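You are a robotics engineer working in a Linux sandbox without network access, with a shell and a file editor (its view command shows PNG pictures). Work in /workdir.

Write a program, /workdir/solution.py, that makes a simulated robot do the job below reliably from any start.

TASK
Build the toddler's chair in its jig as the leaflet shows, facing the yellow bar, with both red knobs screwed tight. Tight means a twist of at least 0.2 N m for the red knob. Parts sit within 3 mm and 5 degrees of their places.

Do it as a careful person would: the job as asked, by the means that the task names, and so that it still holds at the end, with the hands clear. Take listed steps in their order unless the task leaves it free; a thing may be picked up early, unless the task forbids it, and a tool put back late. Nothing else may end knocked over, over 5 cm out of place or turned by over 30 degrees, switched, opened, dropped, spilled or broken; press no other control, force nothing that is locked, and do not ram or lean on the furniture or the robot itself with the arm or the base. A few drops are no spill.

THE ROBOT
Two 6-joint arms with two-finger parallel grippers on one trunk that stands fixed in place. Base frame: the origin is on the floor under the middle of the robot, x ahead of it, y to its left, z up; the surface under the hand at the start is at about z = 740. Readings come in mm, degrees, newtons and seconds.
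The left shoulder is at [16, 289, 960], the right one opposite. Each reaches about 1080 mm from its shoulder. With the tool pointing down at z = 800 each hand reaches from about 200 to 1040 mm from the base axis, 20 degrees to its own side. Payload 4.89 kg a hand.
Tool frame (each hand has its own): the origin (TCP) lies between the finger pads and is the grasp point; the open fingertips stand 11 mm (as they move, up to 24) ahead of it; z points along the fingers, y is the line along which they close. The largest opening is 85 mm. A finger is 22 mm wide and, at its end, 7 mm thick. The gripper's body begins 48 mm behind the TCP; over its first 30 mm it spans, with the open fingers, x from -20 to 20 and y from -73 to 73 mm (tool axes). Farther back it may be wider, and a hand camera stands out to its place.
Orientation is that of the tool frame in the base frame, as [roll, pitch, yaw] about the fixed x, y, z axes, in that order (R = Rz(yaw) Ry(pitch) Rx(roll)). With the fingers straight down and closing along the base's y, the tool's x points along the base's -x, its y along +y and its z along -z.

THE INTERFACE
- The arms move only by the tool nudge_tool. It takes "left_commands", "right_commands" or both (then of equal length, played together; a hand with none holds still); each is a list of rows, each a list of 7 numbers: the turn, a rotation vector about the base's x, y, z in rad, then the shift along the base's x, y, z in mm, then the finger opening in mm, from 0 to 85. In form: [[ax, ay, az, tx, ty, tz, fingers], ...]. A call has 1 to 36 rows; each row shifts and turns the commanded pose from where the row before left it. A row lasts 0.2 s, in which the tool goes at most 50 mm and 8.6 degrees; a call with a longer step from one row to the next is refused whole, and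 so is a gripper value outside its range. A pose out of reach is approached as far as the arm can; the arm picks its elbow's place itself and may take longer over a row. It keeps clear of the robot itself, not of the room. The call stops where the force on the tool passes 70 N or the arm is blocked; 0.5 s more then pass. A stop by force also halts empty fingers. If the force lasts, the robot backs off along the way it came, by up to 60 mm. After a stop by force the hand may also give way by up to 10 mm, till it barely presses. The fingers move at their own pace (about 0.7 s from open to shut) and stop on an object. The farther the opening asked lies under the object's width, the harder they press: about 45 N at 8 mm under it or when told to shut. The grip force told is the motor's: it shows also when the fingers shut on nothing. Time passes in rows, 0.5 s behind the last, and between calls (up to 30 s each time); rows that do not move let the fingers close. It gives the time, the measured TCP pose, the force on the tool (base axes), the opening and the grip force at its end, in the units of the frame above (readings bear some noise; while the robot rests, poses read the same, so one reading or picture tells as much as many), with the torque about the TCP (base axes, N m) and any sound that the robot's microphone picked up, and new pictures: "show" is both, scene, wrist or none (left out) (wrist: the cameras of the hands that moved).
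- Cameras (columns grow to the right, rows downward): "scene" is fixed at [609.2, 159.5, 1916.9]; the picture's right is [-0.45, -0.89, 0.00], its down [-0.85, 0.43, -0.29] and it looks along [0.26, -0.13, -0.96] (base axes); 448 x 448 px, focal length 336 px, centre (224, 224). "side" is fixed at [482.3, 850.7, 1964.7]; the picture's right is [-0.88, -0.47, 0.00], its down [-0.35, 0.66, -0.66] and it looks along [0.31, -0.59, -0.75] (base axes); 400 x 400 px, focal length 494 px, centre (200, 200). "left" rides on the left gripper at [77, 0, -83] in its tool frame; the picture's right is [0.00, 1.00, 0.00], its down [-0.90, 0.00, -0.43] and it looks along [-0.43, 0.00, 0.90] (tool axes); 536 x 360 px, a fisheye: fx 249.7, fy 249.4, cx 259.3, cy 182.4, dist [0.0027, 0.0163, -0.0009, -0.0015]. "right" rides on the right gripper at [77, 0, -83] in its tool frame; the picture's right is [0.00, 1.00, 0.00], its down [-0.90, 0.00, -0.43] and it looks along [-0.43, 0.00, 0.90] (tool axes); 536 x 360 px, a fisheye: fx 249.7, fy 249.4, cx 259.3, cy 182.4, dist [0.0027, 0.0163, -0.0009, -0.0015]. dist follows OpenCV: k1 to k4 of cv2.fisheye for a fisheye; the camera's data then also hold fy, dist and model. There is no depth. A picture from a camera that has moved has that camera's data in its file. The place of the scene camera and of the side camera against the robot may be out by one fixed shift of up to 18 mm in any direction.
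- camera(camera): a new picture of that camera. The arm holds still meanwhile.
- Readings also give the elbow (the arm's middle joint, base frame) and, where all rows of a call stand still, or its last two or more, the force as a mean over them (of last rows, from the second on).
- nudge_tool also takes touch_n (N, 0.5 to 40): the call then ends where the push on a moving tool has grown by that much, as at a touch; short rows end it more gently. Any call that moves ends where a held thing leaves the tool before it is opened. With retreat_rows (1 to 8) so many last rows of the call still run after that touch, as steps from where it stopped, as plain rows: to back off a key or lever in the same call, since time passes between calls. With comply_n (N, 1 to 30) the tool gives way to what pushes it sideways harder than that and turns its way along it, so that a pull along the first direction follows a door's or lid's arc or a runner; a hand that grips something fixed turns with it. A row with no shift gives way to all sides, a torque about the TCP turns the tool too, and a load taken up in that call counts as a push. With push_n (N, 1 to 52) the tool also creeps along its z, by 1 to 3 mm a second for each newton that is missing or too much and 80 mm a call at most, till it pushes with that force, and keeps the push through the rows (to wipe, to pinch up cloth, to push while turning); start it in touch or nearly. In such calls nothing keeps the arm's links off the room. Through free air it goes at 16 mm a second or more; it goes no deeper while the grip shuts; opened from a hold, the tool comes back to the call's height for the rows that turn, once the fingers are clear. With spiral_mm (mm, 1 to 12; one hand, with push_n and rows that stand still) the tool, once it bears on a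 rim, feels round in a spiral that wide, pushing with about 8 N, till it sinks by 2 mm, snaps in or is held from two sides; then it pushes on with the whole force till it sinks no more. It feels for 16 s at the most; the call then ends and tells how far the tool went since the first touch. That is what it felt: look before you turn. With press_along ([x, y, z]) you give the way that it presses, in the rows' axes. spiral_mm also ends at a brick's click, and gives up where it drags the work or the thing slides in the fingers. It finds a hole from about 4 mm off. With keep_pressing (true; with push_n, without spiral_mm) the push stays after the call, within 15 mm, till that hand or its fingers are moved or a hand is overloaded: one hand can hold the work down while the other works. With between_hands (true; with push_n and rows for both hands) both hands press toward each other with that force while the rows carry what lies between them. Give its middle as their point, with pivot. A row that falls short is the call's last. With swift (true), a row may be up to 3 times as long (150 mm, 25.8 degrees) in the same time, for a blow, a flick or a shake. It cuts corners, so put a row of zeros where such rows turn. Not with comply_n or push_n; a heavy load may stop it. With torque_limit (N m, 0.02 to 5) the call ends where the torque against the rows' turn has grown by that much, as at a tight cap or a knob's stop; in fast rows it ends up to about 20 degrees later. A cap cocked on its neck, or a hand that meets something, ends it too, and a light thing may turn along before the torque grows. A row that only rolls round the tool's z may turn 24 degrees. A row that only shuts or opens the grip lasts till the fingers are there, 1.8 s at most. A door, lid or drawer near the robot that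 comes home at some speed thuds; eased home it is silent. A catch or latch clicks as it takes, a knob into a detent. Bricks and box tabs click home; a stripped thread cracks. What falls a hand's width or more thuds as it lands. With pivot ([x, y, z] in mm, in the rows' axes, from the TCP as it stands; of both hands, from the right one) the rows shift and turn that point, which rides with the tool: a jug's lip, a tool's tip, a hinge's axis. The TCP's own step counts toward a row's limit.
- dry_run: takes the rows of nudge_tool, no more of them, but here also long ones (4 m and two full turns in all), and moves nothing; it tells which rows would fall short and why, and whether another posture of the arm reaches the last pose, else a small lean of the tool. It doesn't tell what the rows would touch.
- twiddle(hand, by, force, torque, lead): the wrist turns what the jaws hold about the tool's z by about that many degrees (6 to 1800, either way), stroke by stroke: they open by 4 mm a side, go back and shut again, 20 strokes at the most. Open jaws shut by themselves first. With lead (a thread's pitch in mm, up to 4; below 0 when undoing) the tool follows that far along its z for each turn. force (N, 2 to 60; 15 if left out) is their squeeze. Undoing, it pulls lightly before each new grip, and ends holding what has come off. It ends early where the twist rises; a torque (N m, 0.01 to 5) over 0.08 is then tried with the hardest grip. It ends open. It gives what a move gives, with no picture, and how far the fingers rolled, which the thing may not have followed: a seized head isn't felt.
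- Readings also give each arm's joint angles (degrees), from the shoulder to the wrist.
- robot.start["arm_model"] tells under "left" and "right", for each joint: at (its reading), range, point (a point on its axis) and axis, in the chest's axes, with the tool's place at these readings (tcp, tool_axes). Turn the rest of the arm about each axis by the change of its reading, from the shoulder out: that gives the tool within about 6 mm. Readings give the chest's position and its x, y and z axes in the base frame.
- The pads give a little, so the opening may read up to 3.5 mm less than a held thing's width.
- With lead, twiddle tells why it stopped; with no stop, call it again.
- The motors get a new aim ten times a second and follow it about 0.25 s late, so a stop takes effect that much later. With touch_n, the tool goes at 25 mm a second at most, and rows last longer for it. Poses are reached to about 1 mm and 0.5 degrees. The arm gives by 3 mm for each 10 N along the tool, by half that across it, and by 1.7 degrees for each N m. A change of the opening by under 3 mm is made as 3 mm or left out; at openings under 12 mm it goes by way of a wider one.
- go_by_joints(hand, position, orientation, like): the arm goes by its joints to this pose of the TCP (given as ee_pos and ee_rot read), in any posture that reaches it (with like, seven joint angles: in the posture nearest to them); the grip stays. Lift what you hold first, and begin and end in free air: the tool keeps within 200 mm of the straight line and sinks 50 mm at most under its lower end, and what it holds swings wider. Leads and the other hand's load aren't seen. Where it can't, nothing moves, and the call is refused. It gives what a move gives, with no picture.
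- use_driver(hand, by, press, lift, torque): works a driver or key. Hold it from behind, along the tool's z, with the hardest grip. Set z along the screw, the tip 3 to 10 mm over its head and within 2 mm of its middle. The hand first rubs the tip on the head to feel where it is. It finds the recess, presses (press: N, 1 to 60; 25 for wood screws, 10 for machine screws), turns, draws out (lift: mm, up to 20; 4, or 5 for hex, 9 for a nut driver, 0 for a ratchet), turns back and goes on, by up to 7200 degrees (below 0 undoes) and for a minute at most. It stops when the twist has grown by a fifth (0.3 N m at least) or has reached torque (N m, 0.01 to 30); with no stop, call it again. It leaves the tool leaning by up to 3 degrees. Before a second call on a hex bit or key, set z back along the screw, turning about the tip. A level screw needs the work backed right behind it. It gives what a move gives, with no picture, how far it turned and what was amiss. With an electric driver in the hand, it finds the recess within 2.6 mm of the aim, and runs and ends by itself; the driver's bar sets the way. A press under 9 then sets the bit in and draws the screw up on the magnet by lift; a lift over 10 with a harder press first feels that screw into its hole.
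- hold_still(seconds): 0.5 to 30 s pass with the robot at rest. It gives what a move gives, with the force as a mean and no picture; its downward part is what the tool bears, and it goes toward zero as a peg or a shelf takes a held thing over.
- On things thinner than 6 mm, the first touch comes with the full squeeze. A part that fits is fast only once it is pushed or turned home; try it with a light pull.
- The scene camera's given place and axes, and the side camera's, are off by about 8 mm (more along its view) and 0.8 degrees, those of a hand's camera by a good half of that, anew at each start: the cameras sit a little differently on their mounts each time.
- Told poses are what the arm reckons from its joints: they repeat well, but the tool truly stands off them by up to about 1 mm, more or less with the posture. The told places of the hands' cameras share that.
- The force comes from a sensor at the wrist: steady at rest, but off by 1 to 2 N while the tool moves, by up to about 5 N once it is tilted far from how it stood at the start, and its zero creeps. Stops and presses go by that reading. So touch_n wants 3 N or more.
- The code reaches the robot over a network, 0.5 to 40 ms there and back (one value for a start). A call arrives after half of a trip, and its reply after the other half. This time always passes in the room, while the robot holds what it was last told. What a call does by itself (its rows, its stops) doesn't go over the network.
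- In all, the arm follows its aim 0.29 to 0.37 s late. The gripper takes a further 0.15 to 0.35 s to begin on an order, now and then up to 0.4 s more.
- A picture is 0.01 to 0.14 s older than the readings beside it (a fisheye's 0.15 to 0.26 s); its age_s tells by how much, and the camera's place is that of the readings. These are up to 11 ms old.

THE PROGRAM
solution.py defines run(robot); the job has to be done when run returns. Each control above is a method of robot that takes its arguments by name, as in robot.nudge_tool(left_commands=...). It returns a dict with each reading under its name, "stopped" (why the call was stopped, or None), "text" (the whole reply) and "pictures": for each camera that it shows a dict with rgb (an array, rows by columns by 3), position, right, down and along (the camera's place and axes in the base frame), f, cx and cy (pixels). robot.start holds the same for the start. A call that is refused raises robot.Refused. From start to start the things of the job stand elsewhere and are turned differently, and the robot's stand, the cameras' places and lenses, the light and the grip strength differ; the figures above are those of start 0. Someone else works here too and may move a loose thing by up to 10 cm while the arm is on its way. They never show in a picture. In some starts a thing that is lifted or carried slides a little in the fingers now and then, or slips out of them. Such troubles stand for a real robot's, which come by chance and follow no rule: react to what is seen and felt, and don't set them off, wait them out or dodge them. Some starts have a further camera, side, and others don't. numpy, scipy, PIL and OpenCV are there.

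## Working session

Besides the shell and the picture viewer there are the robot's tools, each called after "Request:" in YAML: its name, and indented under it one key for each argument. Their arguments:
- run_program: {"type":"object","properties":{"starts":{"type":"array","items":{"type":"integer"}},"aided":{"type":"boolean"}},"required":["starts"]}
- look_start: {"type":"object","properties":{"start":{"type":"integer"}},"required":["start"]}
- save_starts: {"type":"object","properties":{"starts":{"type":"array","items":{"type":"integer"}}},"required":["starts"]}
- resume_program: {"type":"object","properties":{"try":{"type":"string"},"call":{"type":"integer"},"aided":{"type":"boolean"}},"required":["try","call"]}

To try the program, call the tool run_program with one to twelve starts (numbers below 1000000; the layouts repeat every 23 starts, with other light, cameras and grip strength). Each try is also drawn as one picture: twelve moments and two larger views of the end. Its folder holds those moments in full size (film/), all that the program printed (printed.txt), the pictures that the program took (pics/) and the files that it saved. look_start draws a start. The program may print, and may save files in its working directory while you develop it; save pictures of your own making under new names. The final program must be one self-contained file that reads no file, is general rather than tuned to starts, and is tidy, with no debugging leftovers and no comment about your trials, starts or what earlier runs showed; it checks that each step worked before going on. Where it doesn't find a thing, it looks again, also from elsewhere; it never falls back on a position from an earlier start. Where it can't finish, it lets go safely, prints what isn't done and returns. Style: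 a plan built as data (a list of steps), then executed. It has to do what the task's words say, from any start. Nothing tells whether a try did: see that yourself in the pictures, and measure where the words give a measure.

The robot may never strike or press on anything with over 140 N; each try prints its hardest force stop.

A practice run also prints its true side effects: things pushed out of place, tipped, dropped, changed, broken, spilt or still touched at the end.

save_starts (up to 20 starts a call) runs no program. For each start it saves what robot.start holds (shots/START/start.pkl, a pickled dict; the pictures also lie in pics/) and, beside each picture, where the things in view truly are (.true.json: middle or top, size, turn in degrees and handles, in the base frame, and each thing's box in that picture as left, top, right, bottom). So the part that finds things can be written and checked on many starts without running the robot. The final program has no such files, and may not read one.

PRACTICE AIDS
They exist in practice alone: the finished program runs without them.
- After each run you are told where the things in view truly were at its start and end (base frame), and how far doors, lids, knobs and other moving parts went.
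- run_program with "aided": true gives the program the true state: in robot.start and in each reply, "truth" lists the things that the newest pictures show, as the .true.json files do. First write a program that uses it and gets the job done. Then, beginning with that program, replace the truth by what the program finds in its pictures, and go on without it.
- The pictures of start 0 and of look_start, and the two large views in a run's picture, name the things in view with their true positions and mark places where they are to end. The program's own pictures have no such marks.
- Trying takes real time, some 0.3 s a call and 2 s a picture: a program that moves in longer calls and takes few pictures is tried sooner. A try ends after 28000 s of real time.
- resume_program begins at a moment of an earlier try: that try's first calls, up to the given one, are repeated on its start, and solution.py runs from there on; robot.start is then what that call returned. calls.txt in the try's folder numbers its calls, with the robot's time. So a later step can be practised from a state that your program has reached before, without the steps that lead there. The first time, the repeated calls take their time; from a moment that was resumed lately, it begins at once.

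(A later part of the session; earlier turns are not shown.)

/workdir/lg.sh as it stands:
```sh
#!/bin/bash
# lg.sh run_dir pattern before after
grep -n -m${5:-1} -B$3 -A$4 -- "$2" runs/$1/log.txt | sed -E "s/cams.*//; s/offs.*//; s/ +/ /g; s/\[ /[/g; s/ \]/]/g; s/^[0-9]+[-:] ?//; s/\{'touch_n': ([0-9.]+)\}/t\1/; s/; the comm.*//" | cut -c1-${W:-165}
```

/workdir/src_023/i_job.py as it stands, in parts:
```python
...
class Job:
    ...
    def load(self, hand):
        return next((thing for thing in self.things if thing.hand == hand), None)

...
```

Request:
run_program:
  starts: [100,101,102,103,104,105,106,107,108,109,110,111]
  aided: true

```text
start 100: the program ran to its end; ended at 402 s after 125 calls; force stops 0; side effects: chair side2 is still touched; picture: runs/023_start100/film.png
truly, at the start (base frame, mm): turned chair leg middle [844.0, -118.0, 823.0], turned -90.0 degrees; turned chair leg middle [844.0, -184.0, 823.0], turned -90.0 degrees; turned chair leg middle [844.0, -250.0, 823.0], turned -90.0 degrees; turned chair leg middle [844.0, -316.0, 823.0], turned -90.0 degrees; bored side stretcher middle [685.0, -321.0, 748.0], turned -95.0 degrees; bored side stretcher middle [689.0, -139.0, 748.0], turned -43.0 degrees; notched cross stretcher middle [1001.0, 429.0, 748.0], turned -109.0 degrees; bored chair seat middle [790.0, 340.0, 770.0], turned -90.0 degrees; square back post middle [916.0, -118.0, 852.0], turned -90.0 degrees; square back post middle [916.0, -184.0, 852.0], turned -90.0 degrees; round back spindle middle [916.0, -255.0, 837.0], turned -90.0 degrees; round back spindle middle [916.0, -317.0, 837.0], turned -90.0 degrees; round back spindle middle [916.0, -379.0, 837.0], turned -90.0 degrees; thick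 top rail middle [1061.0, 66.0, 757.0], turned 146.0 degrees; red knob middle [844.0, -382.0, 774.0], turned -90.0 degrees; red knob middle [798.0, -392.0, 774.0], turned -85.0 degrees
truly, at the end (base frame, mm): turned chair leg middle [844.0, -118.0, 823.0], turned -90.0 degrees; turned chair leg middle [844.0, -184.0, 823.0], turned -90.0 degrees; turned chair leg middle [844.0, -250.0, 823.0], turned -90.0 degrees; turned chair leg middle [844.0, -316.0, 823.0], turned -90.0 degrees; bored side stretcher middle [685.0, -321.0, 748.0], turned -95.0 degrees; bored side stretcher middle [697.0, -134.0, 749.0], turned -54.0 degrees; notched cross stretcher middle [1001.0, 429.0, 748.0], turned -109.0 degrees; bored chair seat middle [790.0, 340.0, 770.0], turned -90.0 degrees; square back post middle [916.0, -118.0, 852.0], turned -90.0 degrees; square back post middle [916.0, -184.0, 852.0], turned -90.0 degrees; round back spindle middle [916.0, -255.0, 837.0], turned -90.0 degrees; round back spindle middle [916.0, -317.0, 837.0], turned -90.0 degrees; round back spindle middle [916.0, -379.0, 837.0], turned -90.0 degrees; thick top rail middle [718.0, -153.0, 774.0], turned 110.0 degrees; red knob middle [844.0, -382.0, 774.0], turned -90.0 degrees; red knob middle [798.0, -392.0, 774.0], turned -85.0 degrees
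lay out the bars: the part slipped out of the fingers
lay out the bars: the fingers met something on their way
lay out the bars: there is no free way
clear the hands: there is no free way
clear the hands: there is no free way
clear the hands: there is no free way
clear the hands: there is no free way
clear the hands: there is no free way
clear the hands: there is no free way
Not done: fitting a leg, fitting a leg, fitting a leg, fitting a leg, fitting a side, fitting a side, fitting a cross, fitting a seat, fitting a spindle, fitting a spindle, fitting a spindle, fitting a post, fitting a post, fitting a rail, fitting a knob, fitting a knob, tightening a knob, tightening a knob

start 101: the program ran to its end; ended at 2367 s after 991 calls; force stops 0; side effects: none; picture: runs/023_start101/film.png
truly, at the start (base frame, mm): turned chair leg middle [844.0, -168.0, 823.0], turned -90.0 degrees; turned chair leg middle [844.0, -234.0, 823.0], turned -90.0 degrees; turned chair leg middle [844.0, -300.0, 823.0], turned -90.0 degrees; turned chair leg middle [844.0, -366.0, 823.0], turned -90.0 degrees; bored side stretcher middle [703.0, -534.0, 748.0], turned 9.0 degrees; bored side stretcher middle [736.0, -275.0, 748.0], turned -102.0 degrees; notched cross stretcher middle [975.0, 58.0, 748.0], turned 70.0 degrees; bored chair seat middle [790.0, 290.0, 770.0], turned -90.0 degrees; square back post middle [916.0, -168.0, 852.0], turned -90.0 degrees; square back post middle [916.0, -234.0, 852.0], turned -90.0 degrees; round back spindle middle [916.0, -305.0, 837.0], turned -90.0 degrees; round back spindle middle [916.0, -367.0, 837.0], turned -90.0 degrees; round back spindle middle [916.0, -429.0, 837.0], turned -90.0 degrees; thick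 top rail middle [966.0, 307.0, 757.0], turned -85.0 degrees; red knob middle [843.0, -433.0, 774.0], turned -95.0 degrees; red knob middle [784.0, -432.0, 774.0], turned -90.0 degrees
truly, at the end (base frame, mm): turned chair leg middle [870.0, 85.0, 821.0], turned -91.0 degrees; turned chair leg middle [730.0, -85.0, 821.0], turned -60.0 degrees; turned chair leg middle [870.0, -85.0, 821.0], turned -92.0 degrees; turned chair leg middle [730.0, 85.0, 821.0], turned -13.0 degrees; bored side stretcher middle [800.0, -85.0, 804.0], turned 0.0 degrees; bored side stretcher middle [800.0, 85.0, 804.0], turned -180.0 degrees; notched cross stretcher middle [800.0, 0.0, 804.0], turned 90.0 degrees; bored chair seat middle [810.0, 0.0, 888.0], turned -90.0 degrees; square back post middle [901.0, 96.0, 986.0], turned -92.0 degrees; square back post middle [901.0, -97.0, 986.0], turned -92.0 degrees; round back spindle middle [901.0, -49.0, 971.0], turned -74.0 degrees; round back spindle middle [901.0, -1.0, 971.0], turned -75.0 degrees; round back spindle middle [901.0, 48.0, 971.0], turned -90.0 degrees; thick top rail middle [901.0, 0.0, 1063.0], turned -90.0 degrees; red knob middle [901.0, 96.0, 1092.0], turned -121.0 degrees; red knob middle [901.0, -97.0, 1092.0], turned -110.0 degrees
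fit a leg: the part slipped out of the fingers
look over the table: the arm fell short
fit a leg: the part slipped out of the fingers
fit a leg: the part slipped out of the fingers
fit a side: the part slipped out of the fingers
fit a post: the part slipped out of the fingers
solution.py:2086: UserWarning: Gimbal lock detected. Setting third angle to zero since it is not possible to uniquely determine all angles.
  if after: after(self, r, *a, **k)
solution.py:2084: UserWarning: Gimbal lock detected. Setting third angle to zero since it is not possible to uniquely determine all angles.
  if before: before(self, *a, **k)
The chair is built.

start 102: the program ran to its end; ended at 1330 s after 486 calls; force stops 0; side effects: none; picture: runs/023_start102/film.png
truly, at the start (base frame, mm): turned chair leg middle [844.0, -168.0, 823.0], turned -90.0 degrees; turned chair leg middle [844.0, -234.0, 823.0], turned -90.0 degrees; turned chair leg middle [844.0, -300.0, 823.0], turned -90.0 degrees; turned chair leg middle [844.0, -366.0, 823.0], turned -90.0 degrees; bored side stretcher middle [646.0, -105.0, 748.0], turned 78.0 degrees; bored side stretcher middle [1031.0, -370.0, 748.0], turned -117.0 degrees; notched cross stretcher middle [1006.0, 237.0, 748.0], turned -90.0 degrees; bored chair seat middle [790.0, 290.0, 770.0], turned -90.0 degrees; square back post middle [916.0, -168.0, 852.0], turned -90.0 degrees; square back post middle [916.0, -234.0, 852.0], turned -90.0 degrees; round back spindle middle [916.0, -305.0, 837.0], turned -90.0 degrees; round back spindle middle [916.0, -367.0, 837.0], turned -90.0 degrees; round back spindle middle [916.0, -429.0, 837.0], turned -90.0 degrees; thick top rail middle [945.0, 340.0, 757.0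], turned -97.0 degrees; red knob middle [850.0, -417.0, 774.0], turned -86.0 degrees; red knob middle [802.0, -441.0, 774.0], turned -86.0 degrees
truly, at the end (base frame, mm): turned chair leg middle [870.0, 85.0, 821.0], turned -90.0 degrees; turned chair leg middle [870.0, -85.0, 821.0], turned -90.0 degrees; turned chair leg middle [730.0, 85.0, 821.0], turned -90.0 degrees; turned chair leg middle [730.0, -85.0, 821.0], turned 97.0 degrees; bored side stretcher middle [646.0, -105.0, 748.0], turned 78.0 degrees; bored side stretcher middle [632.0, -327.0, 748.0], turned -91.0 degrees; notched cross stretcher middle [707.0, -294.0, 748.0], turned -94.0 degrees; bored chair seat middle [790.0, 290.0, 770.0], turned -90.0 degrees; square back post middle [916.0, -168.0, 852.0], turned -90.0 degrees; square back post middle [916.0, -234.0, 852.0], turned -90.0 degrees; round back spindle middle [899.0, -378.0, 771.0], turned 179.0 degrees; round back spindle middle [926.0, -373.0, 837.0], turned -103.0 degrees; round back spindle middle [926.0, -429.0, 837.0], turned -90.0 degrees; thick top rail middle [612.0, 91.0, 757.0], turned -90.0 degrees; red knob middle [825.0, -409.0, 774.0], turned -122.0 degrees; red knob middle [802.0, -441.0, 774.0], turned -86.0 degrees
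lay out the bars: the part slipped out of the fingers
lay out the bars: the part slipped out of the fingers
fit a leg: the leg is not where it was
fit a leg: the part slipped out of the fingers
fit a side: the arm fell short
clear the hands: the arm fell short
clear the hands: the arm fell short
clear the hands: the arm fell short
clear the hands: the arm fell short
clear the hands: the arm fell short
clear the hands: the arm fell short
Not done: fitting a side, fitting a side, fitting a cross, fitting a seat, fitting a spindle, fitting a spindle, fitting a spindle, fitting a post, fitting a post, fitting a rail, fitting a knob, fitting a knob, tightening a knob, tightening a knob

start 103: the program ran to its end; ended at 1774 s after 783 calls; force stops 0; side effects: none; picture: runs/023_start103/film.png
truly, at the start (base frame, mm): turned chair leg middle [844.0, -168.0, 823.0], turned -90.0 degrees; turned chair leg middle [844.0, -234.0, 823.0], turned -90.0 degrees; turned chair leg middle [844.0, -300.0, 823.0], turned -90.0 degrees; turned chair leg middle [844.0, -366.0, 823.0], turned -90.0 degrees; bored side stretcher middle [703.0, -321.0, 748.0], turned 129.0 degrees; bored side stretcher middle [633.0, -85.0, 748.0], turned 101.0 degrees; notched cross stretcher middle [1046.0, -35.0, 748.0], turned -21.0 degrees; bored chair seat middle [790.0, 290.0, 770.0], turned -90.0 degrees; square back post middle [916.0, -168.0, 852.0], turned -90.0 degrees; square back post middle [916.0, -234.0, 852.0], turned -90.0 degrees; round back spindle middle [916.0, -305.0, 837.0], turned -90.0 degrees; round back spindle middle [916.0, -367.0, 837.0], turned -90.0 degrees; round back spindle middle [916.0, -429.0, 837.0], turned -90.0 degrees;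 thick top rail middle [961.0, 354.0, 757.0], turned -87.0 degrees; red knob middle [874.0, -444.0, 774.0], turned -92.0 degrees; red knob middle [784.0, -432.0, 774.0], turned -90.0 degrees
truly, at the end (base frame, mm): turned chair leg middle [870.0, 85.0, 821.0], turned -85.0 degrees; turned chair leg middle [730.0, -85.0, 821.0], turned -90.0 degrees; turned chair leg middle [730.0, 85.0, 821.0], turned -92.0 degrees; turned chair leg middle [870.0, -85.0, 821.0], turned -90.0 degrees; bored side stretcher middle [800.0, -85.0, 804.0], turned -180.0 degrees; bored side stretcher middle [800.0, 85.0, 804.0], turned -180.0 degrees; notched cross stretcher middle [800.0, 0.0, 804.0], turned -90.0 degrees; bored chair seat middle [809.0, 0.0, 888.0], turned -90.0 degrees; square back post middle [993.0, -97.0, 759.0], turned 160.0 degrees; square back post middle [900.0, 96.0, 986.0], turned -89.0 degrees; round back spindle middle [900.0, -48.0, 971.0], turned -75.0 degrees; round back spindle middle [900.0, 0.0, 971.0], turned -70.0 degrees; round back spindle middle [901.0, 48.0, 971.0], turned -82.0 degrees; thick top rail middle [900.0, 0.0, 1063.0], turned -90.0 degrees; red knob middle [898.0, -94.0, 1092.0], turned -59.0 degrees; red knob middle [900.0, 96.0, 1098.0], turned -92.0 degrees
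fit a spindle: the fingers met something on their way
fit a knob: the fingers met something on their way
fit a knob: the part slipped out of the fingers
fit a knob: the knob is not home
fit a knob: the knob is not home
fit a knob: the knob is not home
look over the table: the arm fell short
fit a knob: the knob is not home
Not done: fitting a knob, tightening a knob, tightening a knob

start 104: the program ran to its end; ended at 1648 s after 658 calls; force stops 0; side effects: none; picture: runs/023_start104/film.png
truly, at the start (base frame, mm): turned chair leg middle [844.0, -118.0, 823.0], turned -90.0 degrees; turned chair leg middle [844.0, -184.0, 823.0], turned -90.0 degrees; turned chair leg middle [844.0, -250.0, 823.0], turned -90.0 degrees; turned chair leg middle [844.0, -316.0, 823.0], turned -90.0 degrees; bored side stretcher middle [650.0, -195.0, 748.0], turned -79.0 degrees; bored side stretcher middle [1038.0, -142.0, 748.0], turned 179.0 degrees; notched cross stretcher middle [935.0, 439.0, 748.0], turned -88.0 degrees; bored chair seat middle [790.0, 340.0, 770.0], turned -90.0 degrees; square back post middle [916.0, -118.0, 852.0], turned -90.0 degrees; square back post middle [916.0, -184.0, 852.0], turned -90.0 degrees; round back spindle middle [916.0, -255.0, 837.0], turned -90.0 degrees; round back spindle middle [916.0, -317.0, 837.0], turned -90.0 degrees; round back spindle middle [916.0, -379.0, 837.0], turned -90.0 degrees; thick top rail middle [1048.0, 51.0, 757.0], turned -104.0 degrees; red knob middle [854.0, -370.0, 774.0], turned -88.0 degrees; red knob middle [791.0, -396.0, 774.0], turned -83.0 degrees
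truly, at the end (base frame, mm): turned chair leg middle [870.0, 135.0, 821.0], turned -86.0 degrees; turned chair leg middle [870.0, -35.0, 821.0], turned -90.0 degrees; turned chair leg middle [730.0, 135.0, 821.0], turned -90.0 degrees; turned chair leg middle [730.0, -35.0, 821.0], turned -142.0 degrees; bored side stretcher middle [800.0, 135.0, 804.0], turned 0.0 degrees; bored side stretcher middle [800.0, -35.0, 804.0], turned -180.0 degrees; notched cross stretcher middle [800.0, 50.0, 804.0], turned -90.0 degrees; bored chair seat middle [810.0, 50.0, 888.0], turned -90.0 degrees; square back post middle [693.0, -211.0, 751.0], turned -150.0 degrees; square back post middle [916.0, -184.0, 852.0], turned -90.0 degrees; round back spindle middle [901.0, 50.0, 971.0], turned -75.0 degrees; round back spindle middle [878.0, 88.0, 905.0], turned 2.0 degrees; round back spindle middle [901.0, 98.0, 971.0], turned -89.0 degrees; thick top rail middle [632.0, 71.0, 757.0], turned -90.0 degrees; red knob middle [854.0, -370.0, 774.0], turned -88.0 degrees; red knob middle [791.0, -396.0, 774.0], turned -83.0 degrees
fit a leg: the part slipped out of the fingers
solution.py:2084: UserWarning: Gimbal lock detected. Setting third angle to zero since it is not possible to uniquely determine all angles.
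  if before: before(self, *a, **k)
fit a cross: the part slipped out of the fingers
solution.py:2086: UserWarning: Gimbal lock detected. Setting third angle to zero since it is not possible to uniquely determine all angles.
  if after: after(self, r, *a, **k)
fit a spindle: the part slipped out of the fingers
fit a spindle: no spindle can be had
fit a spindle: no spindle can be had
fit a spindle: no spindle can be had
fit a spindle: no spindle can be had
fit a spindle: no spindle can be had
fit a spindle: no spindle can be had
Not done: fitting a spindle, fitting a post, fitting a post, fitting a rail, fitting a knob, fitting a knob, tightening a knob, tightening a knob

start 105: the program ran to its end; ended at 1931 s after 859 calls; force stops 0; side effects: none; picture: runs/023_start105/film.png
truly, at the start (base frame, mm): turned chair leg middle [844.0, -118.0, 823.0], turned -90.0 degrees; turned chair leg middle [844.0, -184.0, 823.0], turned -90.0 degrees; turned chair leg middle [844.0, -250.0, 823.0], turned -90.0 degrees; turned chair leg middle [844.0, -316.0, 823.0], turned -90.0 degrees; bored side stretcher middle [628.0, -139.0, 748.0], turned -67.0 degrees; bored side stretcher middle [696.0, -306.0, 748.0], turned -160.0 degrees; notched cross stretcher middle [1006.0, 451.0, 748.0], turned -109.0 degrees; bored chair seat middle [790.0, 340.0, 770.0], turned -90.0 degrees; square back post middle [916.0, -118.0, 852.0], turned -90.0 degrees; square back post middle [916.0, -184.0, 852.0], turned -90.0 degrees; round back spindle middle [916.0, -255.0, 837.0], turned -90.0 degrees; round back spindle middle [916.0, -317.0, 837.0], turned -90.0 degrees; round back spindle middle [916.0, -379.0, 837.0], turned -90.0 degrees; thick top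 rail middle [1010.0, 38.0, 757.0], turned -113.0 degrees; red knob middle [853.0, -369.0, 774.0], turned -107.0 degrees; red knob middle [784.0, -382.0, 774.0], turned -90.0 degrees
truly, at the end (base frame, mm): turned chair leg middle [870.0, 135.0, 821.0], turned -86.0 degrees; turned chair leg middle [870.0, -35.0, 821.0], turned -94.0 degrees; turned chair leg middle [730.0, -35.0, 821.0], turned -92.0 degrees; turned chair leg middle [730.0, 135.0, 821.0], turned -97.0 degrees; bored side stretcher middle [800.0, 135.0, 804.0], turned 0.0 degrees; bored side stretcher middle [800.0, -35.0, 804.0], turned 180.0 degrees; notched cross stretcher middle [800.0, 50.0, 804.0], turned -90.0 degrees; bored chair seat middle [810.0, 50.0, 888.0], turned -90.0 degrees; square back post middle [901.0, 146.0, 986.0], turned -92.0 degrees; square back post middle [901.0, -46.0, 986.0], turned -92.0 degrees; round back spindle middle [901.0, 2.0, 971.0], turned -75.0 degrees; round back spindle middle [901.0, 50.0, 971.0], turned -75.0 degrees; round back spindle middle [901.0, 98.0, 971.0], turned -90.0 degrees; thick top rail middle [901.0, 50.0, 1063.0], turned -90.0 degrees; red knob middle [901.0, 146.0, 1092.0], turned -117.0 degrees; red knob middle [901.0, -46.0, 1092.0], turned -115.0 degrees
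fit a cross: the part slipped out of the fingers
fit a post: the part slipped out of the fingers
solution.py:2086: UserWarning: Gimbal lock detected. Setting third angle to zero since it is not possible to uniquely determine all angles.
  if after: after(self, r, *a, **k)
solution.py:2084: UserWarning: Gimbal lock detected. Setting third angle to zero since it is not possible to uniquely determine all angles.
  if before: before(self, *a, **k)
The chair is built.

start 106: the program ran to its end; ended at 1482 s after 614 calls; force stops 0; side effects: none; picture: runs/023_start106/film.png
truly, at the start (base frame, mm): turned chair leg middle [844.0, -218.0, 823.0], turned -90.0 degrees; turned chair leg middle [844.0, -284.0, 823.0], turned -90.0 degrees; turned chair leg middle [844.0, -350.0, 823.0], turned -90.0 degrees; turned chair leg middle [844.0, -416.0, 823.0], turned -90.0 degrees; bored side stretcher middle [705.0, -453.0, 748.0], turned -155.0 degrees; bored side stretcher middle [1021.0, -192.0, 748.0], turned 92.0 degrees; notched cross stretcher middle [1039.0, -21.0, 748.0], turned -158.0 degrees; bored chair seat middle [790.0, 240.0, 770.0], turned -90.0 degrees; square back post middle [916.0, -218.0, 852.0], turned -90.0 degrees; square back post middle [916.0, -284.0, 852.0], turned -90.0 degrees; round back spindle middle [916.0, -355.0, 837.0], turned -90.0 degrees; round back spindle middle [916.0, -417.0, 837.0], turned -90.0 degrees; round back spindle middle [916.0, -479.0, 837.0], turned -90.0 degrees; thick top rail middle [975.0, 259.0, 757.0], turned -88.0 degrees; red knob middle [874.0, -483.0, 774.0], turned -91.0 degrees; red knob middle [827.0, -479.0, 774.0], turned -77.0 degrees
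truly, at the end (base frame, mm): turned chair leg middle [870.0, -135.0, 821.0], turned -89.0 degrees; turned chair leg middle [730.0, -135.0, 821.0], turned -90.0 degrees; turned chair leg middle [730.0, 35.0, 821.0], turned -96.0 degrees; turned chair leg middle [870.0, 35.0, 821.0], turned -90.0 degrees; bored side stretcher middle [800.0, 35.0, 804.0], turned 180.0 degrees; bored side stretcher middle [800.0, -135.0, 804.0], turned 0.0 degrees; notched cross stretcher middle [800.0, -50.0, 804.0], turned -90.0 degrees; bored chair seat middle [810.0, -50.0, 888.0], turned -90.0 degrees; square back post middle [798.0, -337.0, 751.0], turned -172.0 degrees; square back post middle [901.0, 46.0, 986.0], turned -90.0 degrees; round back spindle middle [901.0, -98.0, 971.0], turned -75.0 degrees; round back spindle middle [900.0, -50.0, 971.0], turned -75.0 degrees; round back spindle middle [901.0, -2.0, 971.0], turned -89.0 degrees; thick top rail middle [623.0, -62.0, 757.0], turned -90.0 degrees; red knob middle [874.0, -483.0, 774.0], turned -91.0 degrees; red knob middle [827.0, -479.0, 774.0], turned -77.0 degrees
lay out the bars: the part slipped out of the fingers
solution.py:2084: UserWarning: Gimbal lock detected. Setting third angle to zero since it is not possible to uniquely determine all angles.
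  if before: before(self, *a, **k)
fit a side: the part slipped out of the fingers
clear the hands: the part slipped out of the fingers
fit a side: the part slipped out of the fingers
fit a post: the fingers met something on their way
fit a post: no post can be had
fit a post: no post can be had
fit a post: no post can be had
fit a post: no post can be had
fit a post: no post can be had
fit a post: no post can be had
Not done: fitting a post, fitting a rail, fitting a knob, fitting a knob, tightening a knob, tightening a knob

start 107: the program ran to its end; ended at 1192 s after 471 calls; force stops 0; side effects: none; picture: runs/023_start107/film.png
truly, at the start (base frame, mm): turned chair leg middle [844.0, -168.0, 823.0], turned -90.0 degrees; turned chair leg middle [844.0, -234.0, 823.0], turned -90.0 degrees; turned chair leg middle [844.0, -300.0, 823.0], turned -90.0 degrees; turned chair leg middle [844.0, -366.0, 823.0], turned -90.0 degrees; bored side stretcher middle [690.0, -416.0, 748.0], turned -76.0 degrees; bored side stretcher middle [629.0, -192.0, 748.0], turned -93.0 degrees; notched cross stretcher middle [958.0, 321.0, 748.0], turned -43.0 degrees; bored chair seat middle [790.0, 290.0, 770.0], turned -90.0 degrees; square back post middle [916.0, -168.0, 852.0], turned -90.0 degrees; square back post middle [916.0, -234.0, 852.0], turned -90.0 degrees; round back spindle middle [916.0, -305.0, 837.0], turned -90.0 degrees; round back spindle middle [916.0, -367.0, 837.0], turned -90.0 degrees; round back spindle middle [916.0, -429.0, 837.0], turned -90.0 degrees; thick top rail middle [1058.0, -73.0, 757.0], turned -109.0 degrees; red knob middle [853.0, -413.0, 774.0], turned -113.0 degrees; red knob middle [797.0, -420.0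, 774.0], turned -90.0 degrees
truly, at the end (base frame, mm): turned chair leg middle [870.0, 85.0, 821.0], turned -92.0 degrees; turned chair leg middle [730.0, 85.0, 821.0], turned -86.0 degrees; turned chair leg middle [730.0, -85.0, 821.0], turned -137.0 degrees; turned chair leg middle [870.0, -85.0, 821.0], turned -90.0 degrees; bored side stretcher middle [800.0, -85.0, 804.0], turned 0.0 degrees; bored side stretcher middle [800.0, 85.0, 804.0], turned -180.0 degrees; notched cross stretcher middle [800.0, 0.0, 804.0], turned -90.0 degrees; bored chair seat middle [739.0, 406.0, 764.0], turned 163.0 degrees; square back post middle [916.0, -168.0, 852.0], turned -90.0 degrees; square back post middle [916.0, -234.0, 852.0], turned -90.0 degrees; round back spindle middle [916.0, -305.0, 837.0], turned -90.0 degrees; round back spindle middle [916.0, -367.0, 837.0], turned -90.0 degrees; round back spindle middle [916.0, -429.0, 837.0], turned -90.0 degrees; thick top rail middle [632.0, -111.0, 757.0], turned -90.0 degrees; red knob middle [853.0, -413.0, 774.0], turned -113.0 degrees; red knob middle [797.0, -420.0, 774.0], turned -90.0 degrees
fit a leg: the part slipped out of the fingers
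fit a seat: the seat is not where it was
fit a seat: the seat is not seen in the fingers
fit a seat: the seat is not seen in the fingers
fit a seat: no seat can be had
fit a seat: no seat can be had
fit a seat: no seat can be had
Not done: fitting a seat, fitting a spindle, fitting a spindle, fitting a spindle, fitting a post, fitting a post, fitting a rail, fitting a knob, fitting a knob, tightening a knob, tightening a knob

start 108: the program ran to its end; ended at 2805 s after 1075 calls; force stops 0; side effects: none; picture: runs/023_start108/film.png
truly, at the start (base frame, mm): turned chair leg middle [844.0, -118.0, 823.0], turned -90.0 degrees; turned chair leg middle [844.0, -184.0, 823.0], turned -90.0 degrees; turned chair leg middle [844.0, -250.0, 823.0], turned -90.0 degrees; turned chair leg middle [844.0, -316.0, 823.0], turned -90.0 degrees; bored side stretcher middle [624.0, -163.0, 748.0], turned -82.0 degrees; bored side stretcher middle [683.0, -411.0, 748.0], turned 81.0 degrees; notched cross stretcher middle [1037.0, 410.0, 748.0], turned -91.0 degrees; bored chair seat middle [790.0, 340.0, 770.0], turned -90.0 degrees; square back post middle [916.0, -118.0, 852.0], turned -90.0 degrees; square back post middle [916.0, -184.0, 852.0], turned -90.0 degrees; round back spindle middle [916.0, -255.0, 837.0], turned -90.0 degrees; round back spindle middle [916.0, -317.0, 837.0], turned -90.0 degrees; round back spindle middle [916.0, -379.0, 837.0], turned -90.0 degrees; thick top rail middle [1054.0, 63.0, 757.0], turned 39.0 degrees; red knob middle [873.0, -361.0, 774.0], turned -97.0 degrees; red knob middle [808.0, -382.0, 774.0], turned -87.0 degrees
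truly, at the end (base frame, mm): turned chair leg middle [870.0, 134.0, 821.0], turned -101.0 degrees; turned chair leg middle [869.0, -39.0, 821.0], turned -102.0 degrees; turned chair leg middle [730.0, -35.0, 821.0], turned -149.0 degrees; turned chair leg middle [730.0, 134.0, 821.0], turned -92.0 degrees; bored side stretcher middle [800.0, 134.0, 804.0], turned 0.0 degrees; bored side stretcher middle [799.0, -36.0, 805.0], turned -1.0 degrees; notched cross stretcher middle [800.0, 49.0, 805.0], turned -90.0 degrees; bored chair seat middle [814.0, 44.0, 896.0], turned -93.0 degrees; square back post middle [910.0, 126.0, 1002.0], turned -93.0 degrees; square back post middle [810.0, -146.0, 772.0], turned 78.0 degrees; round back spindle middle [711.0, -277.0, 749.0], turned 179.0 degrees; round back spindle middle [633.0, 40.0, 749.0], turned 1.0 degrees; round back spindle middle [647.0, -209.0, 749.0], turned 180.0 degrees; thick top rail middle [1084.0, 32.0, 752.0], turned 41.0 degrees; red knob middle [873.0, -361.0, 774.0], turned -97.0 degrees; red knob middle [808.0, -382.0, 774.0], turned -87.0 degrees
lay out the bars: the part slipped out of the fingers
fit a leg: the part slipped out of the fingers
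fit a leg: the arm fell short
fit a side: the part slipped out of the fingers
fit a post: the part slipped out of the fingers
clear the hands: the part slipped out of the fingers
fit a spindle: the arm fell short
clear the hands: the arm fell short
fit a spindle: the spindle does not go in
fit a spindle: the spindle does not stay over its place
fit a spindle: the spindle does not go in
fit a spindle: the spindle does not go in
fit a spindle: the spindle does not go in
Not done: fitting a spindle, fitting a spindle, fitting a spindle, fitting a post, fitting a rail, fitting a knob, fitting a knob, tightening a knob, tightening a knob

start 109: the program ran to its end; ended at 656 s after 274 calls; force stops 0; side effects: none; picture: runs/023_start109/film.png
truly, at the start (base frame, mm): turned chair leg middle [844.0, -68.0, 823.0], turned -90.0 degrees; turned chair leg middle [844.0, -134.0, 823.0], turned -90.0 degrees; turned chair leg middle [844.0, -200.0, 823.0], turned -90.0 degrees; turned chair leg middle [844.0, -266.0, 823.0], turned -90.0 degrees; bored side stretcher middle [782.0, -427.0, 748.0], turned -170.0 degrees; bored side stretcher middle [738.0, -149.0, 748.0], turned -90.0 degrees; notched cross stretcher middle [954.0, 358.0, 748.0], turned 89.0 degrees; bored chair seat middle [790.0, 390.0, 770.0], turned -90.0 degrees; square back post middle [916.0, -68.0, 852.0], turned -90.0 degrees; square back post middle [916.0, -134.0, 852.0], turned -90.0 degrees; round back spindle middle [916.0, -205.0, 837.0], turned -90.0 degrees; round back spindle middle [916.0, -267.0, 837.0], turned -90.0 degrees; round back spindle middle [916.0, -329.0, 837.0], turned -90.0 degrees; thick top rail middle [1048.0, 95.0, 757.0], turned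 161.0 degrees; red knob middle [875.0, -315.0, 774.0], turned -90.0 degrees; red knob middle [829.0, -334.0, 774.0], turned -103.0 degrees
truly, at the end (base frame, mm): turned chair leg middle [1046.0, 153.0, 753.0], turned 3.0 degrees; turned chair leg middle [870.0, 185.0, 821.0], turned -92.0 degrees; turned chair leg middle [870.0, 15.0, 821.0], turned -90.0 degrees; turned chair leg middle [730.0, 185.0, 821.0], turned -84.0 degrees; bored side stretcher middle [782.0, -427.0, 748.0], turned -170.0 degrees; bored side stretcher middle [738.0, -149.0, 748.0], turned -90.0 degrees; notched cross stretcher middle [954.0, 358.0, 748.0], turned 89.0 degrees; bored chair seat middle [790.0, 390.0, 770.0], turned -90.0 degrees; square back post middle [916.0, -68.0, 852.0], turned -90.0 degrees; square back post middle [916.0, -134.0, 852.0], turned -90.0 degrees; round back spindle middle [916.0, -205.0, 837.0], turned -90.0 degrees; round back spindle middle [916.0, -267.0, 837.0], turned -90.0 degrees; round back spindle middle [916.0, -329.0, 837.0], turned -90.0 degrees; thick top rail middle [629.0, -27.0, 757.0], turned 90.0 degrees; red knob middle [875.0, -315.0, 774.0], turned -90.0 degrees; red knob middle [829.0, -334.0, 774.0], turned -103.0 degrees
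fit a leg: the part slipped out of the fingers
fit a leg: no leg can be had
fit a leg: no leg can be had
fit a leg: no leg can be had
fit a leg: no leg can be had
fit a leg: no leg can be had
fit a leg: no leg can be had
Not done: fitting a leg, fitting a side, fitting a side, fitting a cross, fitting a seat, fitting a spindle, fitting a spindle, fitting a spindle, fitting a post, fitting a post, fitting a rail, fitting a knob, fitting a knob, tightening a knob, tightening a knob

start 110: the program ran to its end; ended at 1386 s after 557 calls; force stops 0; side effects: chair stick1 on the floor; picture: runs/023_start110/film.png
truly, at the start (base frame, mm): turned chair leg middle [844.0, -118.0, 823.0], turned -90.0 degrees; turned chair leg middle [844.0, -184.0, 823.0], turned -90.0 degrees; turned chair leg middle [844.0, -250.0, 823.0], turned -90.0 degrees; turned chair leg middle [844.0, -316.0, 823.0], turned -90.0 degrees; bored side stretcher middle [663.0, -171.0, 748.0], turned 94.0 degrees; bored side stretcher middle [718.0, -461.0, 748.0], turned -12.0 degrees; notched cross stretcher middle [961.0, 336.0, 748.0], turned -77.0 degrees; bored chair seat middle [790.0, 340.0, 770.0], turned -90.0 degrees; square back post middle [916.0, -118.0, 852.0], turned -90.0 degrees; square back post middle [916.0, -184.0, 852.0], turned -90.0 degrees; round back spindle middle [916.0, -255.0, 837.0], turned -90.0 degrees; round back spindle middle [916.0, -317.0, 837.0], turned -90.0 degrees; round back spindle middle [916.0, -379.0, 837.0], turned -90.0 degrees; thick top rail middle [983.0, 46.0, 757.0], turned 75.0 degrees; red knob middle [877.0, -385.0, 774.0], turned -92.0 degrees; red knob middle [803.0, -370.0, 774.0], turned -86.0 degrees
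truly, at the end (base frame, mm): turned chair leg middle [870.0, 135.0, 821.0], turned -83.0 degrees; turned chair leg middle [870.0, -35.0, 821.0], turned -90.0 degrees; turned chair leg middle [730.0, -35.0, 821.0], turned -90.0 degrees; turned chair leg middle [730.0, 135.0, 821.0], turned -98.0 degrees; bored side stretcher middle [800.0, 135.0, 804.0], turned 180.0 degrees; bored side stretcher middle [800.0, -35.0, 804.0], turned 0.0 degrees; notched cross stretcher middle [800.0, 50.0, 804.0], turned -90.0 degrees; bored chair seat middle [810.0, 50.0, 888.0], turned -90.0 degrees; square back post middle [916.0, -118.0, 852.0], turned -90.0 degrees; square back post middle [916.0, -184.0, 852.0], turned -90.0 degrees; round back spindle middle [411.0, -145.0, 9.0], turned 124.0 degrees; round back spindle middle [900.0, 50.0, 971.0], turned -75.0 degrees; round back spindle middle [901.0, 98.0, 971.0], turned -92.0 degrees; thick top rail middle [635.0, 70.0, 757.0], turned 86.0 degrees; red knob middle [877.0, -385.0, 774.0], turned -92.0 degrees; red knob middle [805.0, -373.0, 774.0], turned -84.0 degrees
lay out the bars: the part slipped out of the fingers
look over the table: the arm fell short
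fit a side: the fingers missed the side
fit a cross: the part slipped out of the fingers
fit a spindle: the part slipped out of the fingers
fit a spindle: no spindle can be had
fit a spindle: no spindle can be had
fit a spindle: no spindle can be had
fit a spindle: no spindle can be had
fit a spindle: no spindle can be had
Not done: fitting a spindle, fitting a post, fitting a post, fitting a rail, fitting a knob, fitting a knob, tightening a knob, tightening a knob

start 111: the program ran to its end; ended at 1299 s after 490 calls; force stops 0; side effects: none; picture: runs/023_start111/film.png
truly, at the start (base frame, mm): turned chair leg middle [844.0, -18.0, 823.0], turned -90.0 degrees; turned chair leg middle [844.0, -84.0, 823.0], turned -90.0 degrees; turned chair leg middle [844.0, -150.0, 823.0], turned -90.0 degrees; turned chair leg middle [844.0, -216.0, 823.0], turned -90.0 degrees; bored side stretcher middle [776.0, -378.0, 748.0], turned -2.0 degrees; bored side stretcher middle [667.0, -92.0, 748.0], turned -66.0 degrees; notched cross stretcher middle [952.0, 447.0, 748.0], turned 84.0 degrees; bored chair seat middle [790.0, 440.0, 770.0], turned -90.0 degrees; square back post middle [916.0, -18.0, 852.0], turned -90.0 degrees; square back post middle [916.0, -84.0, 852.0], turned -90.0 degrees; round back spindle middle [916.0, -155.0, 837.0], turned -90.0 degrees; round back spindle middle [916.0, -217.0, 837.0], turned -90.0 degrees; round back spindle middle [916.0, -279.0, 837.0], turned -90.0 degrees; thick top rail middle [1073.0, 147.0, 757.0], turned -69.0 degrees; red knob middle [866.0, -278.0, 774.0], turned -83.0 degrees; red knob middle [800.0, -282.0, 774.0], turned -101.0 degrees
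truly, at the end (base frame, mm): turned chair leg middle [870.0, 235.0, 821.0], turned -85.0 degrees; turned chair leg middle [870.0, 65.0, 821.0], turned -90.0 degrees; turned chair leg middle [730.0, 235.0, 821.0], turned -90.0 degrees; turned chair leg middle [730.0, 65.0, 821.0], turned -49.0 degrees; bored side stretcher middle [800.0, 65.0, 804.0], turned 0.0 degrees; bored side stretcher middle [800.0, 235.0, 804.0], turned 0.0 degrees; notched cross stretcher middle [783.0, 446.0, 786.0], turned 83.0 degrees; bored chair seat middle [790.0, 440.0, 770.0], turned -90.0 degrees; square back post middle [916.0, -18.0, 852.0], turned -90.0 degrees; square back post middle [916.0, -84.0, 852.0], turned -90.0 degrees; round back spindle middle [916.0, -155.0, 837.0], turned -90.0 degrees; round back spindle middle [916.0, -217.0, 837.0], turned -90.0 degrees; round back spindle middle [916.0, -279.0, 837.0], turned -90.0 degrees; thick top rail middle [625.0, 163.0, 757.0], turned -90.0 degrees; red knob middle [866.0, -278.0, 774.0], turned -83.0 degrees; red knob middle [800.0, -282.0, 774.0], turned -101.0 degrees
lay out the bars: the part slipped out of the fingers
fit a leg: the part slipped out of the fingers
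fit a side: the part slipped out of the fingers
fit a cross: the part slipped out of the fingers
fit a cross: no cross can be had
fit a cross: no cross can be had
fit a cross: no cross can be had
fit a cross: no cross can be had
fit a cross: no cross can be had
Not done: fitting a cross, fitting a seat, fitting a spindle, fitting a spindle, fitting a spindle, fitting a post, fitting a post, fitting a rail, fitting a knob, fitting a knob, tightening a knob, tightening a knob
```

```bash
cd /workdir && cat > dr.sh <<'E'
#!/bin/bash
for d in runs/$1_start${2:-*}; do echo "== $d" | cut -c12-; grep -E "^DROP|INSPECTED|^MISHAP|HANDOVER|skewed" $d/log.txt | grep -v "the part slipped" | sed -E 's/\.[0-9]*//g; s/ +/ /g; s/\[ /[/g; s/ \]/]/g; s/ rpy\[[^]]*\]//g; s/INSPECTED (\w+) (\w+) \[[^]]*\]/I \1 \2/; s/ score.*//; s/jig \[[0-9]+/jy[/; s/MISHAP/M/;s/ True//' | uniq | head -${N:-14} | tr '\n' ';'; echo; done
E
chmod +x dr.sh; ./dr.sh 023
```

```text
_start100
DROP rail from [680 -192 839] jy[ 49]; I side true [689, -139, 748] tilt 0 err [-1 -1 1] lean 1; I rail true [717, -153, 773] tilt 0 err [-0 -1 1] lean 0;M the fingers met something on their way;M there is no free way;
_start101
DROP leg from [818 -99 841] jy[ -1];M the arm fell short;DROP leg from [869 -86 770] jy[ -1]; I leg true [704, -151, 753] tilt 92 err [-1 1 0] lean 91;DROP side from [783 -20 929] jy[ -1]; I side true [712, -160, 748] tilt 0 err [-0 -0 1] lean 0;DROP post from [900 -97 910] jy[ -1];
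_start102
DROP side from [860 -367 959] jy[ 1]; I leg true [844, -300, 823] tilt 0 err [-1 1 -1] lean 0; I leg true [844, -367, 823] tilt 0 err [0 1 -0] lean 0; I spindle true [927, -372, 837] tilt 9 err [0 0 1] lean 8; I spindle true [919, -315, 837] tilt 7 err [-0 1 2] lean 7; I side true [890, -370, 785] tilt 16 err [-0 -1 1] lean 16; I knob true [850, -417, 774] tilt 0 err [-1 0 2] lean 0; I leg true [844, -300, 823] tilt 0 err [0 1 -1] lean 0; I leg true [844, -367, 823] tilt 0 err [0 1 0] lean 0; I spindle true [926, -429, 837] tilt 7 err [-1 0 1] lean 6; I spindle true [949, -292, 837] tilt 25 err [-1 0 1] lean 24; I side true [890, -364, 774] tilt 4 err [0 -0 -0] lean 4; I knob true [833, -410, 774] tilt 0 err [0 -0 1] lean 0;M the leg is not where it was;
_start103
M the fingers met something on their way;DROP knob from [893 -194 1052] jy[ -0]; I knob true [1007, -351, 753] tilt 86 err [-0 -1 -1] lean 90;M the knob is not home; I knob true [900, -95, 1092] tilt 0 err [0 -0 0] lean 0;M the knob is not home;M the arm fell short;M the knob is not home;
_start104
DROP leg from [740 22 785] jy[ 50]; I leg true [833, 3, 779] tilt 92 err [0 -1 1] lean 92; I cross true [937, 439, 748] tilt 0 err [-0 -0 -0] lean 1;DROP spindle from [885 -9 961] jy[ 50]; I spindle False true [878, 88, 905] tilt 89 err [345 213 -126] lean 112; I spindle true [878, 88, 905] tilt 89 err [334 211 -145] lean 75;M no spindle can be had; I spindle False true [878, 88, 905] tilt 89 err [356 223 -152] lean 86; I spindle true [878, 88, 905] tilt 89 err [334 215 -146] lean 77;M no spindle can be had; I spindle true [878, 88, 905] tilt 89 err [334 214 -148] lean 79;M no spindle can be had; I spindle true [878, 88, 905] tilt 89 err [334 213 -146] lean 77;M no spindle can be had;
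_start105
 I cross true [954, 452, 748] tilt 0 err [-1 0 0] lean 0;DROP post from [899 -45 892] jy[ 50];
_start106
DROP cross from [702 -305 768] jy[ -48]; I cross true [705, -303, 748] tilt 0 err [-0 2 -0] lean 1;DROP post from [846 -215 797] jy[ -48]; I post true [798, -337, 751] tilt 90 err [0 2 -0] lean 89;DROP side from [800 -134 949] jy[ -48];M the fingers met something on their way;M no post can be had;
_start107
DROP leg from [728 84 779] jy[ -1];M the seat is not where it was; I seat true [734, 271, 770] tilt 0 err [1 -2 0] lean 179;M the seat is not seen in the fingers; I seat true [763, 374, 767] tilt 173 err [1 -0 0] lean 173;M the seat is not seen in the fingers; I seat true [739, 406, 764] tilt 173 err [0 -1 0] lean 173;M no seat can be had;
_start108
DROP rail from [1057 72 788] jy[ 50]; I rail true [1084, 32, 752] tilt 90 err [-2 0 1] lean 89;DROP leg from [727 -35 780] jy[ 50];M the arm fell short;DROP side from [642 15 910] jy[ 50]; I side true [634, -48, 759] tilt 7 err [-1 -0 -0] lean 6;DROP post from [898 -45 949] jy[ 50]; I post true [810, -146, 772] tilt 93 err [-0 1 0] lean 92; I spindle true [904, -17, 974] tilt 8 err [-1 1 0] lean 8; I spindle true [905, 31, 978] tilt 9 err [-1 -2 10] lean 8; I spindle true [906, 80, 983] tilt 8 err [-1 -3 19] lean 7;M the arm fell short;M the spindle does not go in;M the spindle does not stay over its place;
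_start109
DROP leg from [864 147 782] jy[ 99]; I leg true [1046, 153, 753] tilt 92 err [-0 -0 0] lean 91;M no leg can be had;
_start110
DROP rail from [631 72 808] jy[ 51];M the arm fell short;M the fingers missed the side; I side true [686, -512, 748] tilt 0 err [0 1 0] lean 0;DROP cross from [821 336 823] jy[ 51]; I cross true [877, 336, 786] tilt 0 err [-0 2 -0] lean 0;DROP spindle from [846 -252 836] jy[ 51]; I spindle true [900, 50, 971] tilt 0 err [337 115 -217] lean 85;M no spindle can be had; I spindle true [900, 50, 971] tilt 0 err [320 104 -193] lean 67;M no spindle can be had; I spindle true [900, 50, 971] tilt 0 err [317 105 -197] lean 71;M no spindle can be had; I spindle true [901, 98, 971] tilt 0 err [330 50 -189] lean 64;
_start111
DROP rail from [792 154 801] jy[ 151]; I rail true [898, 152, 783] tilt 4 err [0 -0 1] lean 2;DROP leg from [822 -167 794] jy[ 151]; I leg true [821, -199, 822] tilt 26 err [-1 -1 -0] lean 24;DROP side from [662 72 888] jy[ 151]; I side true [659, -9, 767] tilt 13 err [-1 1 1] lean 12; I rail true [625, 163, 757] tilt 0 err [0 1 0] lean 0;DROP cross from [781 447 889] jy[ 151]; I cross true [952, 447, 748] tilt 0 err [249 -30 29] lean 15;M no cross can be had; I cross true [783, 446, 786] tilt 0 err [422 -27 -18] lean 10;M no cross can be had; I cross true [783, 446, 786] tilt 0 err [443 -22 -24] lean 7;M no cross can be had;
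```

```bash
cd /workdir && for s in 101 102 103 108 110; do echo == $s; W=150 ./lg.sh 023_start$s "MISHAP the arm fell short" 4 0 1; done
```

```text
== 101
#109 284s r 21 [831.2 -119.8 937.5] rpy[-179.7 24.9 -60.1] dev [0.2 -0.4 -0.3] [0.05 -0.29 -0.23] F [-0.8, -0.6, 0.2] T [0.08, -0.08, -0.06] g 85.1 
look0110 ('right',)
#111 289s r 19 [649.8 -35.7 999.9] rpy[-156.8 40.3 -134.7] dev [-0.2 -0.7 -0.1] [0.19 -0.01 -0.01] F [1.9, 2.8, 1.8] T [-0.27, 0.41, -0.21] g 85.1 
#112 292s r 19 [747. -34.5 931.5] rpy[-166.2 57.8 154.9] dev [-35.2 0.5 24.5] [-3.79 6.47 23.03] F [2.0, 6.5, 2.7] T [-0.24, 0.41, -0.7] g 85.1 the ar
MISHAP the arm fell short
== 102
#468 1299s r 20 [559.8 -480.2 1120.3] rpy[179.8 10. 179.7] dev [-0.2 -0.2 0.3] [0.2 -0. -0.27] F [-0.1, -1.6, 0.0] T [0.25, -0.02, 0.04] g 36.3 
#469 1300s r 1 [559.8 -480.2 1120.3] rpy[179.8 10. 179.7] dev [0. 0. 0.] [0. 0. 0.] F [-0.1, -1.7, 0.0] T [0.26, -0.01, 0.04] g 85.3 
#470 1302s l 1 [634.7 -84.3 797.1] rpy[179.4 -60.1 0.5] dev [-0.1 -0.1 0.] [0. 0. 0.] F [-0.9, 1.8, -1.2] T [-0.15, -0.21, -0.24] g 52.5 
#471 1305s l 21 [557.1 -49.4 845.] rpy[177.9 -64.8 30.9] dev [181.2 -82.6 -110.7] [-1.74 10.41 -67.73] F [0.0, 1.7, -0.6] T [-0.1, -0.04, -0.22] g 52.
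MISHAP the arm fell short
== 103
#730 1670s r 19 [819.7 -45.4 1117.5] rpy[-105. -0.3 -109.8] dev [0.1 0.2 0.5] [-0.28 0.1 0.2] F [-0.4, -1.9, 1.3] T [0.2, 0.12, 0.24] g 84.8 
look0731 ('right',)
#732 1675s r 20 [683.1 -51.1 1149.7] rpy[-174.7 65.7 155.9] dev [3.1 0.3 -0.3] [-1.91 0.76 0.95] F [0.0, -2.1, 0.9] T [0.26, 0.07, 0.23] g 84.8 
#733 1676s r 21 [683.1 -51. 1149.6] rpy[-174.6 65.7 155.9] dev [-133.1 0.4 32.6] [-67.94 56.34 38.95] F [0.0, -1.9, 1.0] T [0.26, 0.08, 0.21] g 84.8 t
MISHAP the arm fell short
== 108
#216 570s r 33 [720.1 -22.2 954.6] rpy[-179.5 40.2 120.1] dev [0. -0.7 0.] [-0.36 0.23 -0.2] F [1.3, -0.2, 0.0] T [0.07, 0.17, -0.12] g 21.6 
#217 571s r 5 [720.7 -21.3 914.7] rpy[179.9 39.9 119.8] dev [0.6 0.2 0.1] [0.12 -0.02 -0.12] F [1.3, 0.8, 0.7] T [0.01, 0.23, -0.16] g 21.6 
#218 576s l 5 [489.9 480.3 1120.1] rpy[-179.8 9.9 179.9] dev [0.1 0. -0.3] [-0. 0. -0.] F [-0.3, -0.2, -0.7] T [0.04, -0.07, 0.02] g 85.3 
#219 583s l 33 [470.1 -38.1 814.6] rpy[170.5 -58.4 35.3] dev [1.1 29. 17.2] [-5.05 -0.84 7.13] F [-0.3, -0.8, -1.0] T [0.13, -0.13, 0.09] g 85.3 the a
MISHAP the arm fell short
== 110
find rail 4 0.93 [635. 71.1 740.] rpy[0. 0. 85.7]
find rail 19 0.93 [635.7 71. 740.5] rpy[-1.6 -0. 85.7]
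search rail [635. 71.1 740.] rpy[0. 0. 85.7] true [635.0, 70.0, 757.0] tilt 0 err [-0. 1. 0.] lean 0
#64 177s l 30 [562.4 20.3 795.7] rpy[176.5 -59. 45.5] dev [-0.2 9.9 7.3] [-1.98 -0.47 2.48] F [-0.7, 1.6, -1.1] T [-0.06, -0.14, -0.21] g 85.1 the arm
MISHAP the arm fell short
```

```bash
cd /workdir && grep -h "fell short\|the arm" runs/023_start*/log.txt | grep "#" | sed -E 's/.* g [0-9.]+ //' | sort | uniq -c; for x in 101:112 103:733 108:219 110:64 102:471; do grep -E "^ *${x#*:}\b" runs/023_start${x%:*}/calls.txt | cut -c1-420; done; head -c 600 runs/023_start110/calls.txt; ls runs/023_start110 | grep -v look
```

```text
      1 stopped in row 24 (left hand): the arm was blocked (forearm on something outside); the com 
     14 the arm fell short 
112 292.0 s nudge_tool
733 1676.2 s nudge_tool
219 582.8 s nudge_tool
64 177.1 s nudge_tool
471 1301.9 s nudge_tool
1 2.5 s hold_still
2 5.8 s nudge_tool
3 7.7 s nudge_tool
4 10.0 s nudge_tool
5 10.1 s camera
6 13.8 s nudge_tool
7 13.8 s camera
8 16.5 s nudge_tool
9 16.5 s camera
10 19.1 s nudge_tool
11 19.1 s camera
12 22.2 s nudge_tool
13 22.2 s camera
14 26.9 s nudge_tool
15 29.2 s nudge_tool
16 29.2 s camera
17 32.9 s nudge_tool
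18 33.0 s camera
19 35.7 s nudge_tool
20 35.7 s camera
21 38.2 s nudge_tool
22 38.2 s camera
23 41.3 s nudge_tool
24 41.3 s camera
25 46.0 s nudge_tool
26 77.5 s nudge_tool
27 82.7 s nudge_tool
28 82.7 s camera
29 88.4 s nudge_tool
30 88.4 s camera
31 90.7 s nudge_tool
32 93.4 scalls.txt
film
film.png
log.txt
pics
printed.txt
solution.py
```

```bash
cd /workdir && python - <<'E'
import pickle,glob
for s,ns in ((101,(110,)),(103,(731,)),(108,(215,)),(110,(63,))):
    for n in ns:
        f=sorted(f for f in glob.glob(f'runs/023_start{s}/look*.pkl') if int(f[-8:-4])<=n)[-1]; r=pickle.load(open(f,'rb'))['reply']
        print(s,f[-8:-4],r['left_joint angles'],r['right_joint angles'])
m=pickle.load(open('shots/0/start.pkl','rb'))['arm_model']
for j in m['left'] if isinstance(m['left'],list) else m['left'].items(): print(j)
E
```

```text
101 0110 [-24.4, -6.1, 0.0, 101.9, 104.5, 85.8, -24.3] [5.3, 54.9, 0.0, 39.4, 83.7, 67.3, -116.6]
103 0731 [-24.3, -6.2, 0.0, 102.0, 104.8, 85.9, -23.9] [29.1, 45.3, 0.0, 70.6, 183.7, 136.8, -73.7]
108 0210 [-24.5, -6.3, 0.0, 102.0, 104.7, 85.7, -24.3] [-16.3, 42.3, 0.0, 97.3, 125.2, 39.2, 71.5]
110 0062 [-24.2, -6.1, 0.0, 101.9, 104.6, 86.0, -24.0] [23.4, 35.1, 0.0, 55.0, 100.8, 107.2, 56.7]
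('at', [18.61, 10.25, 0.0, 89.8, 100.12, 89.93, 18.67])
('range', [[-170.0, 170.0], [-95.0, 112.0], [0.0, 0.0], [2.0, 164.0], [-66.0, 273.0], [-170.0, 170.0], [-175.0, 175.0]])
('point', [[60.0, 420.0, 0.0], [16.0, 289.2, 0.0], [16.0, 289.2, 0.0], [129.4, 389.2, 418.2], [495.2, 266.1, 349.8], [454.7, 145.7, 349.8], [549.6, 113.7, 250.0]])
('axis', [[0.0, 0.0, -1.0], [0.3191, 0.9477, 0.0], [0.0, 0.0, 0.0], [0.3191, 0.9477, 0.0], [-0.3191, -0.9477, 0.0], [0.9477, -0.3191, 0.0012], [-0.0008, 0.0015, 1.0]])
('slides', [False, False, False, False, False, False, False])
('tcp', [549.7, 113.4, 107.9])
('tool_axes', [[-1.0, -0.0011, -0.0008], [-0.0011, 1.0, -0.0015], [0.0008, -0.0015, -1.0]])
```

```bash
cd /workdir && grep -rhi -m2 "fall short\|falls short\|would fall" runs/0[01]*/printed.txt runs/0[01]*/*.txt 2>/dev/null | cut -c1-330 | sed -E 's/[0-9.-]+/N/g' | sort | uniq -c | sort -rn | head -8; grep -l dry_run runs/*/solution.py | head; head -c 1500 t/a2.py
```

```text
runs/022_start19/solution.py
from lib import *
st=pickle.load(open('shots/0/start.pkl','rb'))
for h in HANDS: print(h,[j['range'] for j in st['arm_model'][h]['joints']] if 'joints' in st['arm_model'][h] else st['arm_model'][h])
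for n in ('r2','r4'):
    r=pickle.load(open(f'runs/013_start0/{n}.pkl','rb')); st=r['state']
    P=frame(st['left_ee_pos'],Rotation.from_euler('xyz',st['left_ee_rot'],degrees=True).as_matrix())
    A=Postures('left',P); print(n,st['left_ee_pos'],st['left_joint angles'],st['left_elbow'],A.spare,A.links[2][0].round(),A.links[2][1].round())
```

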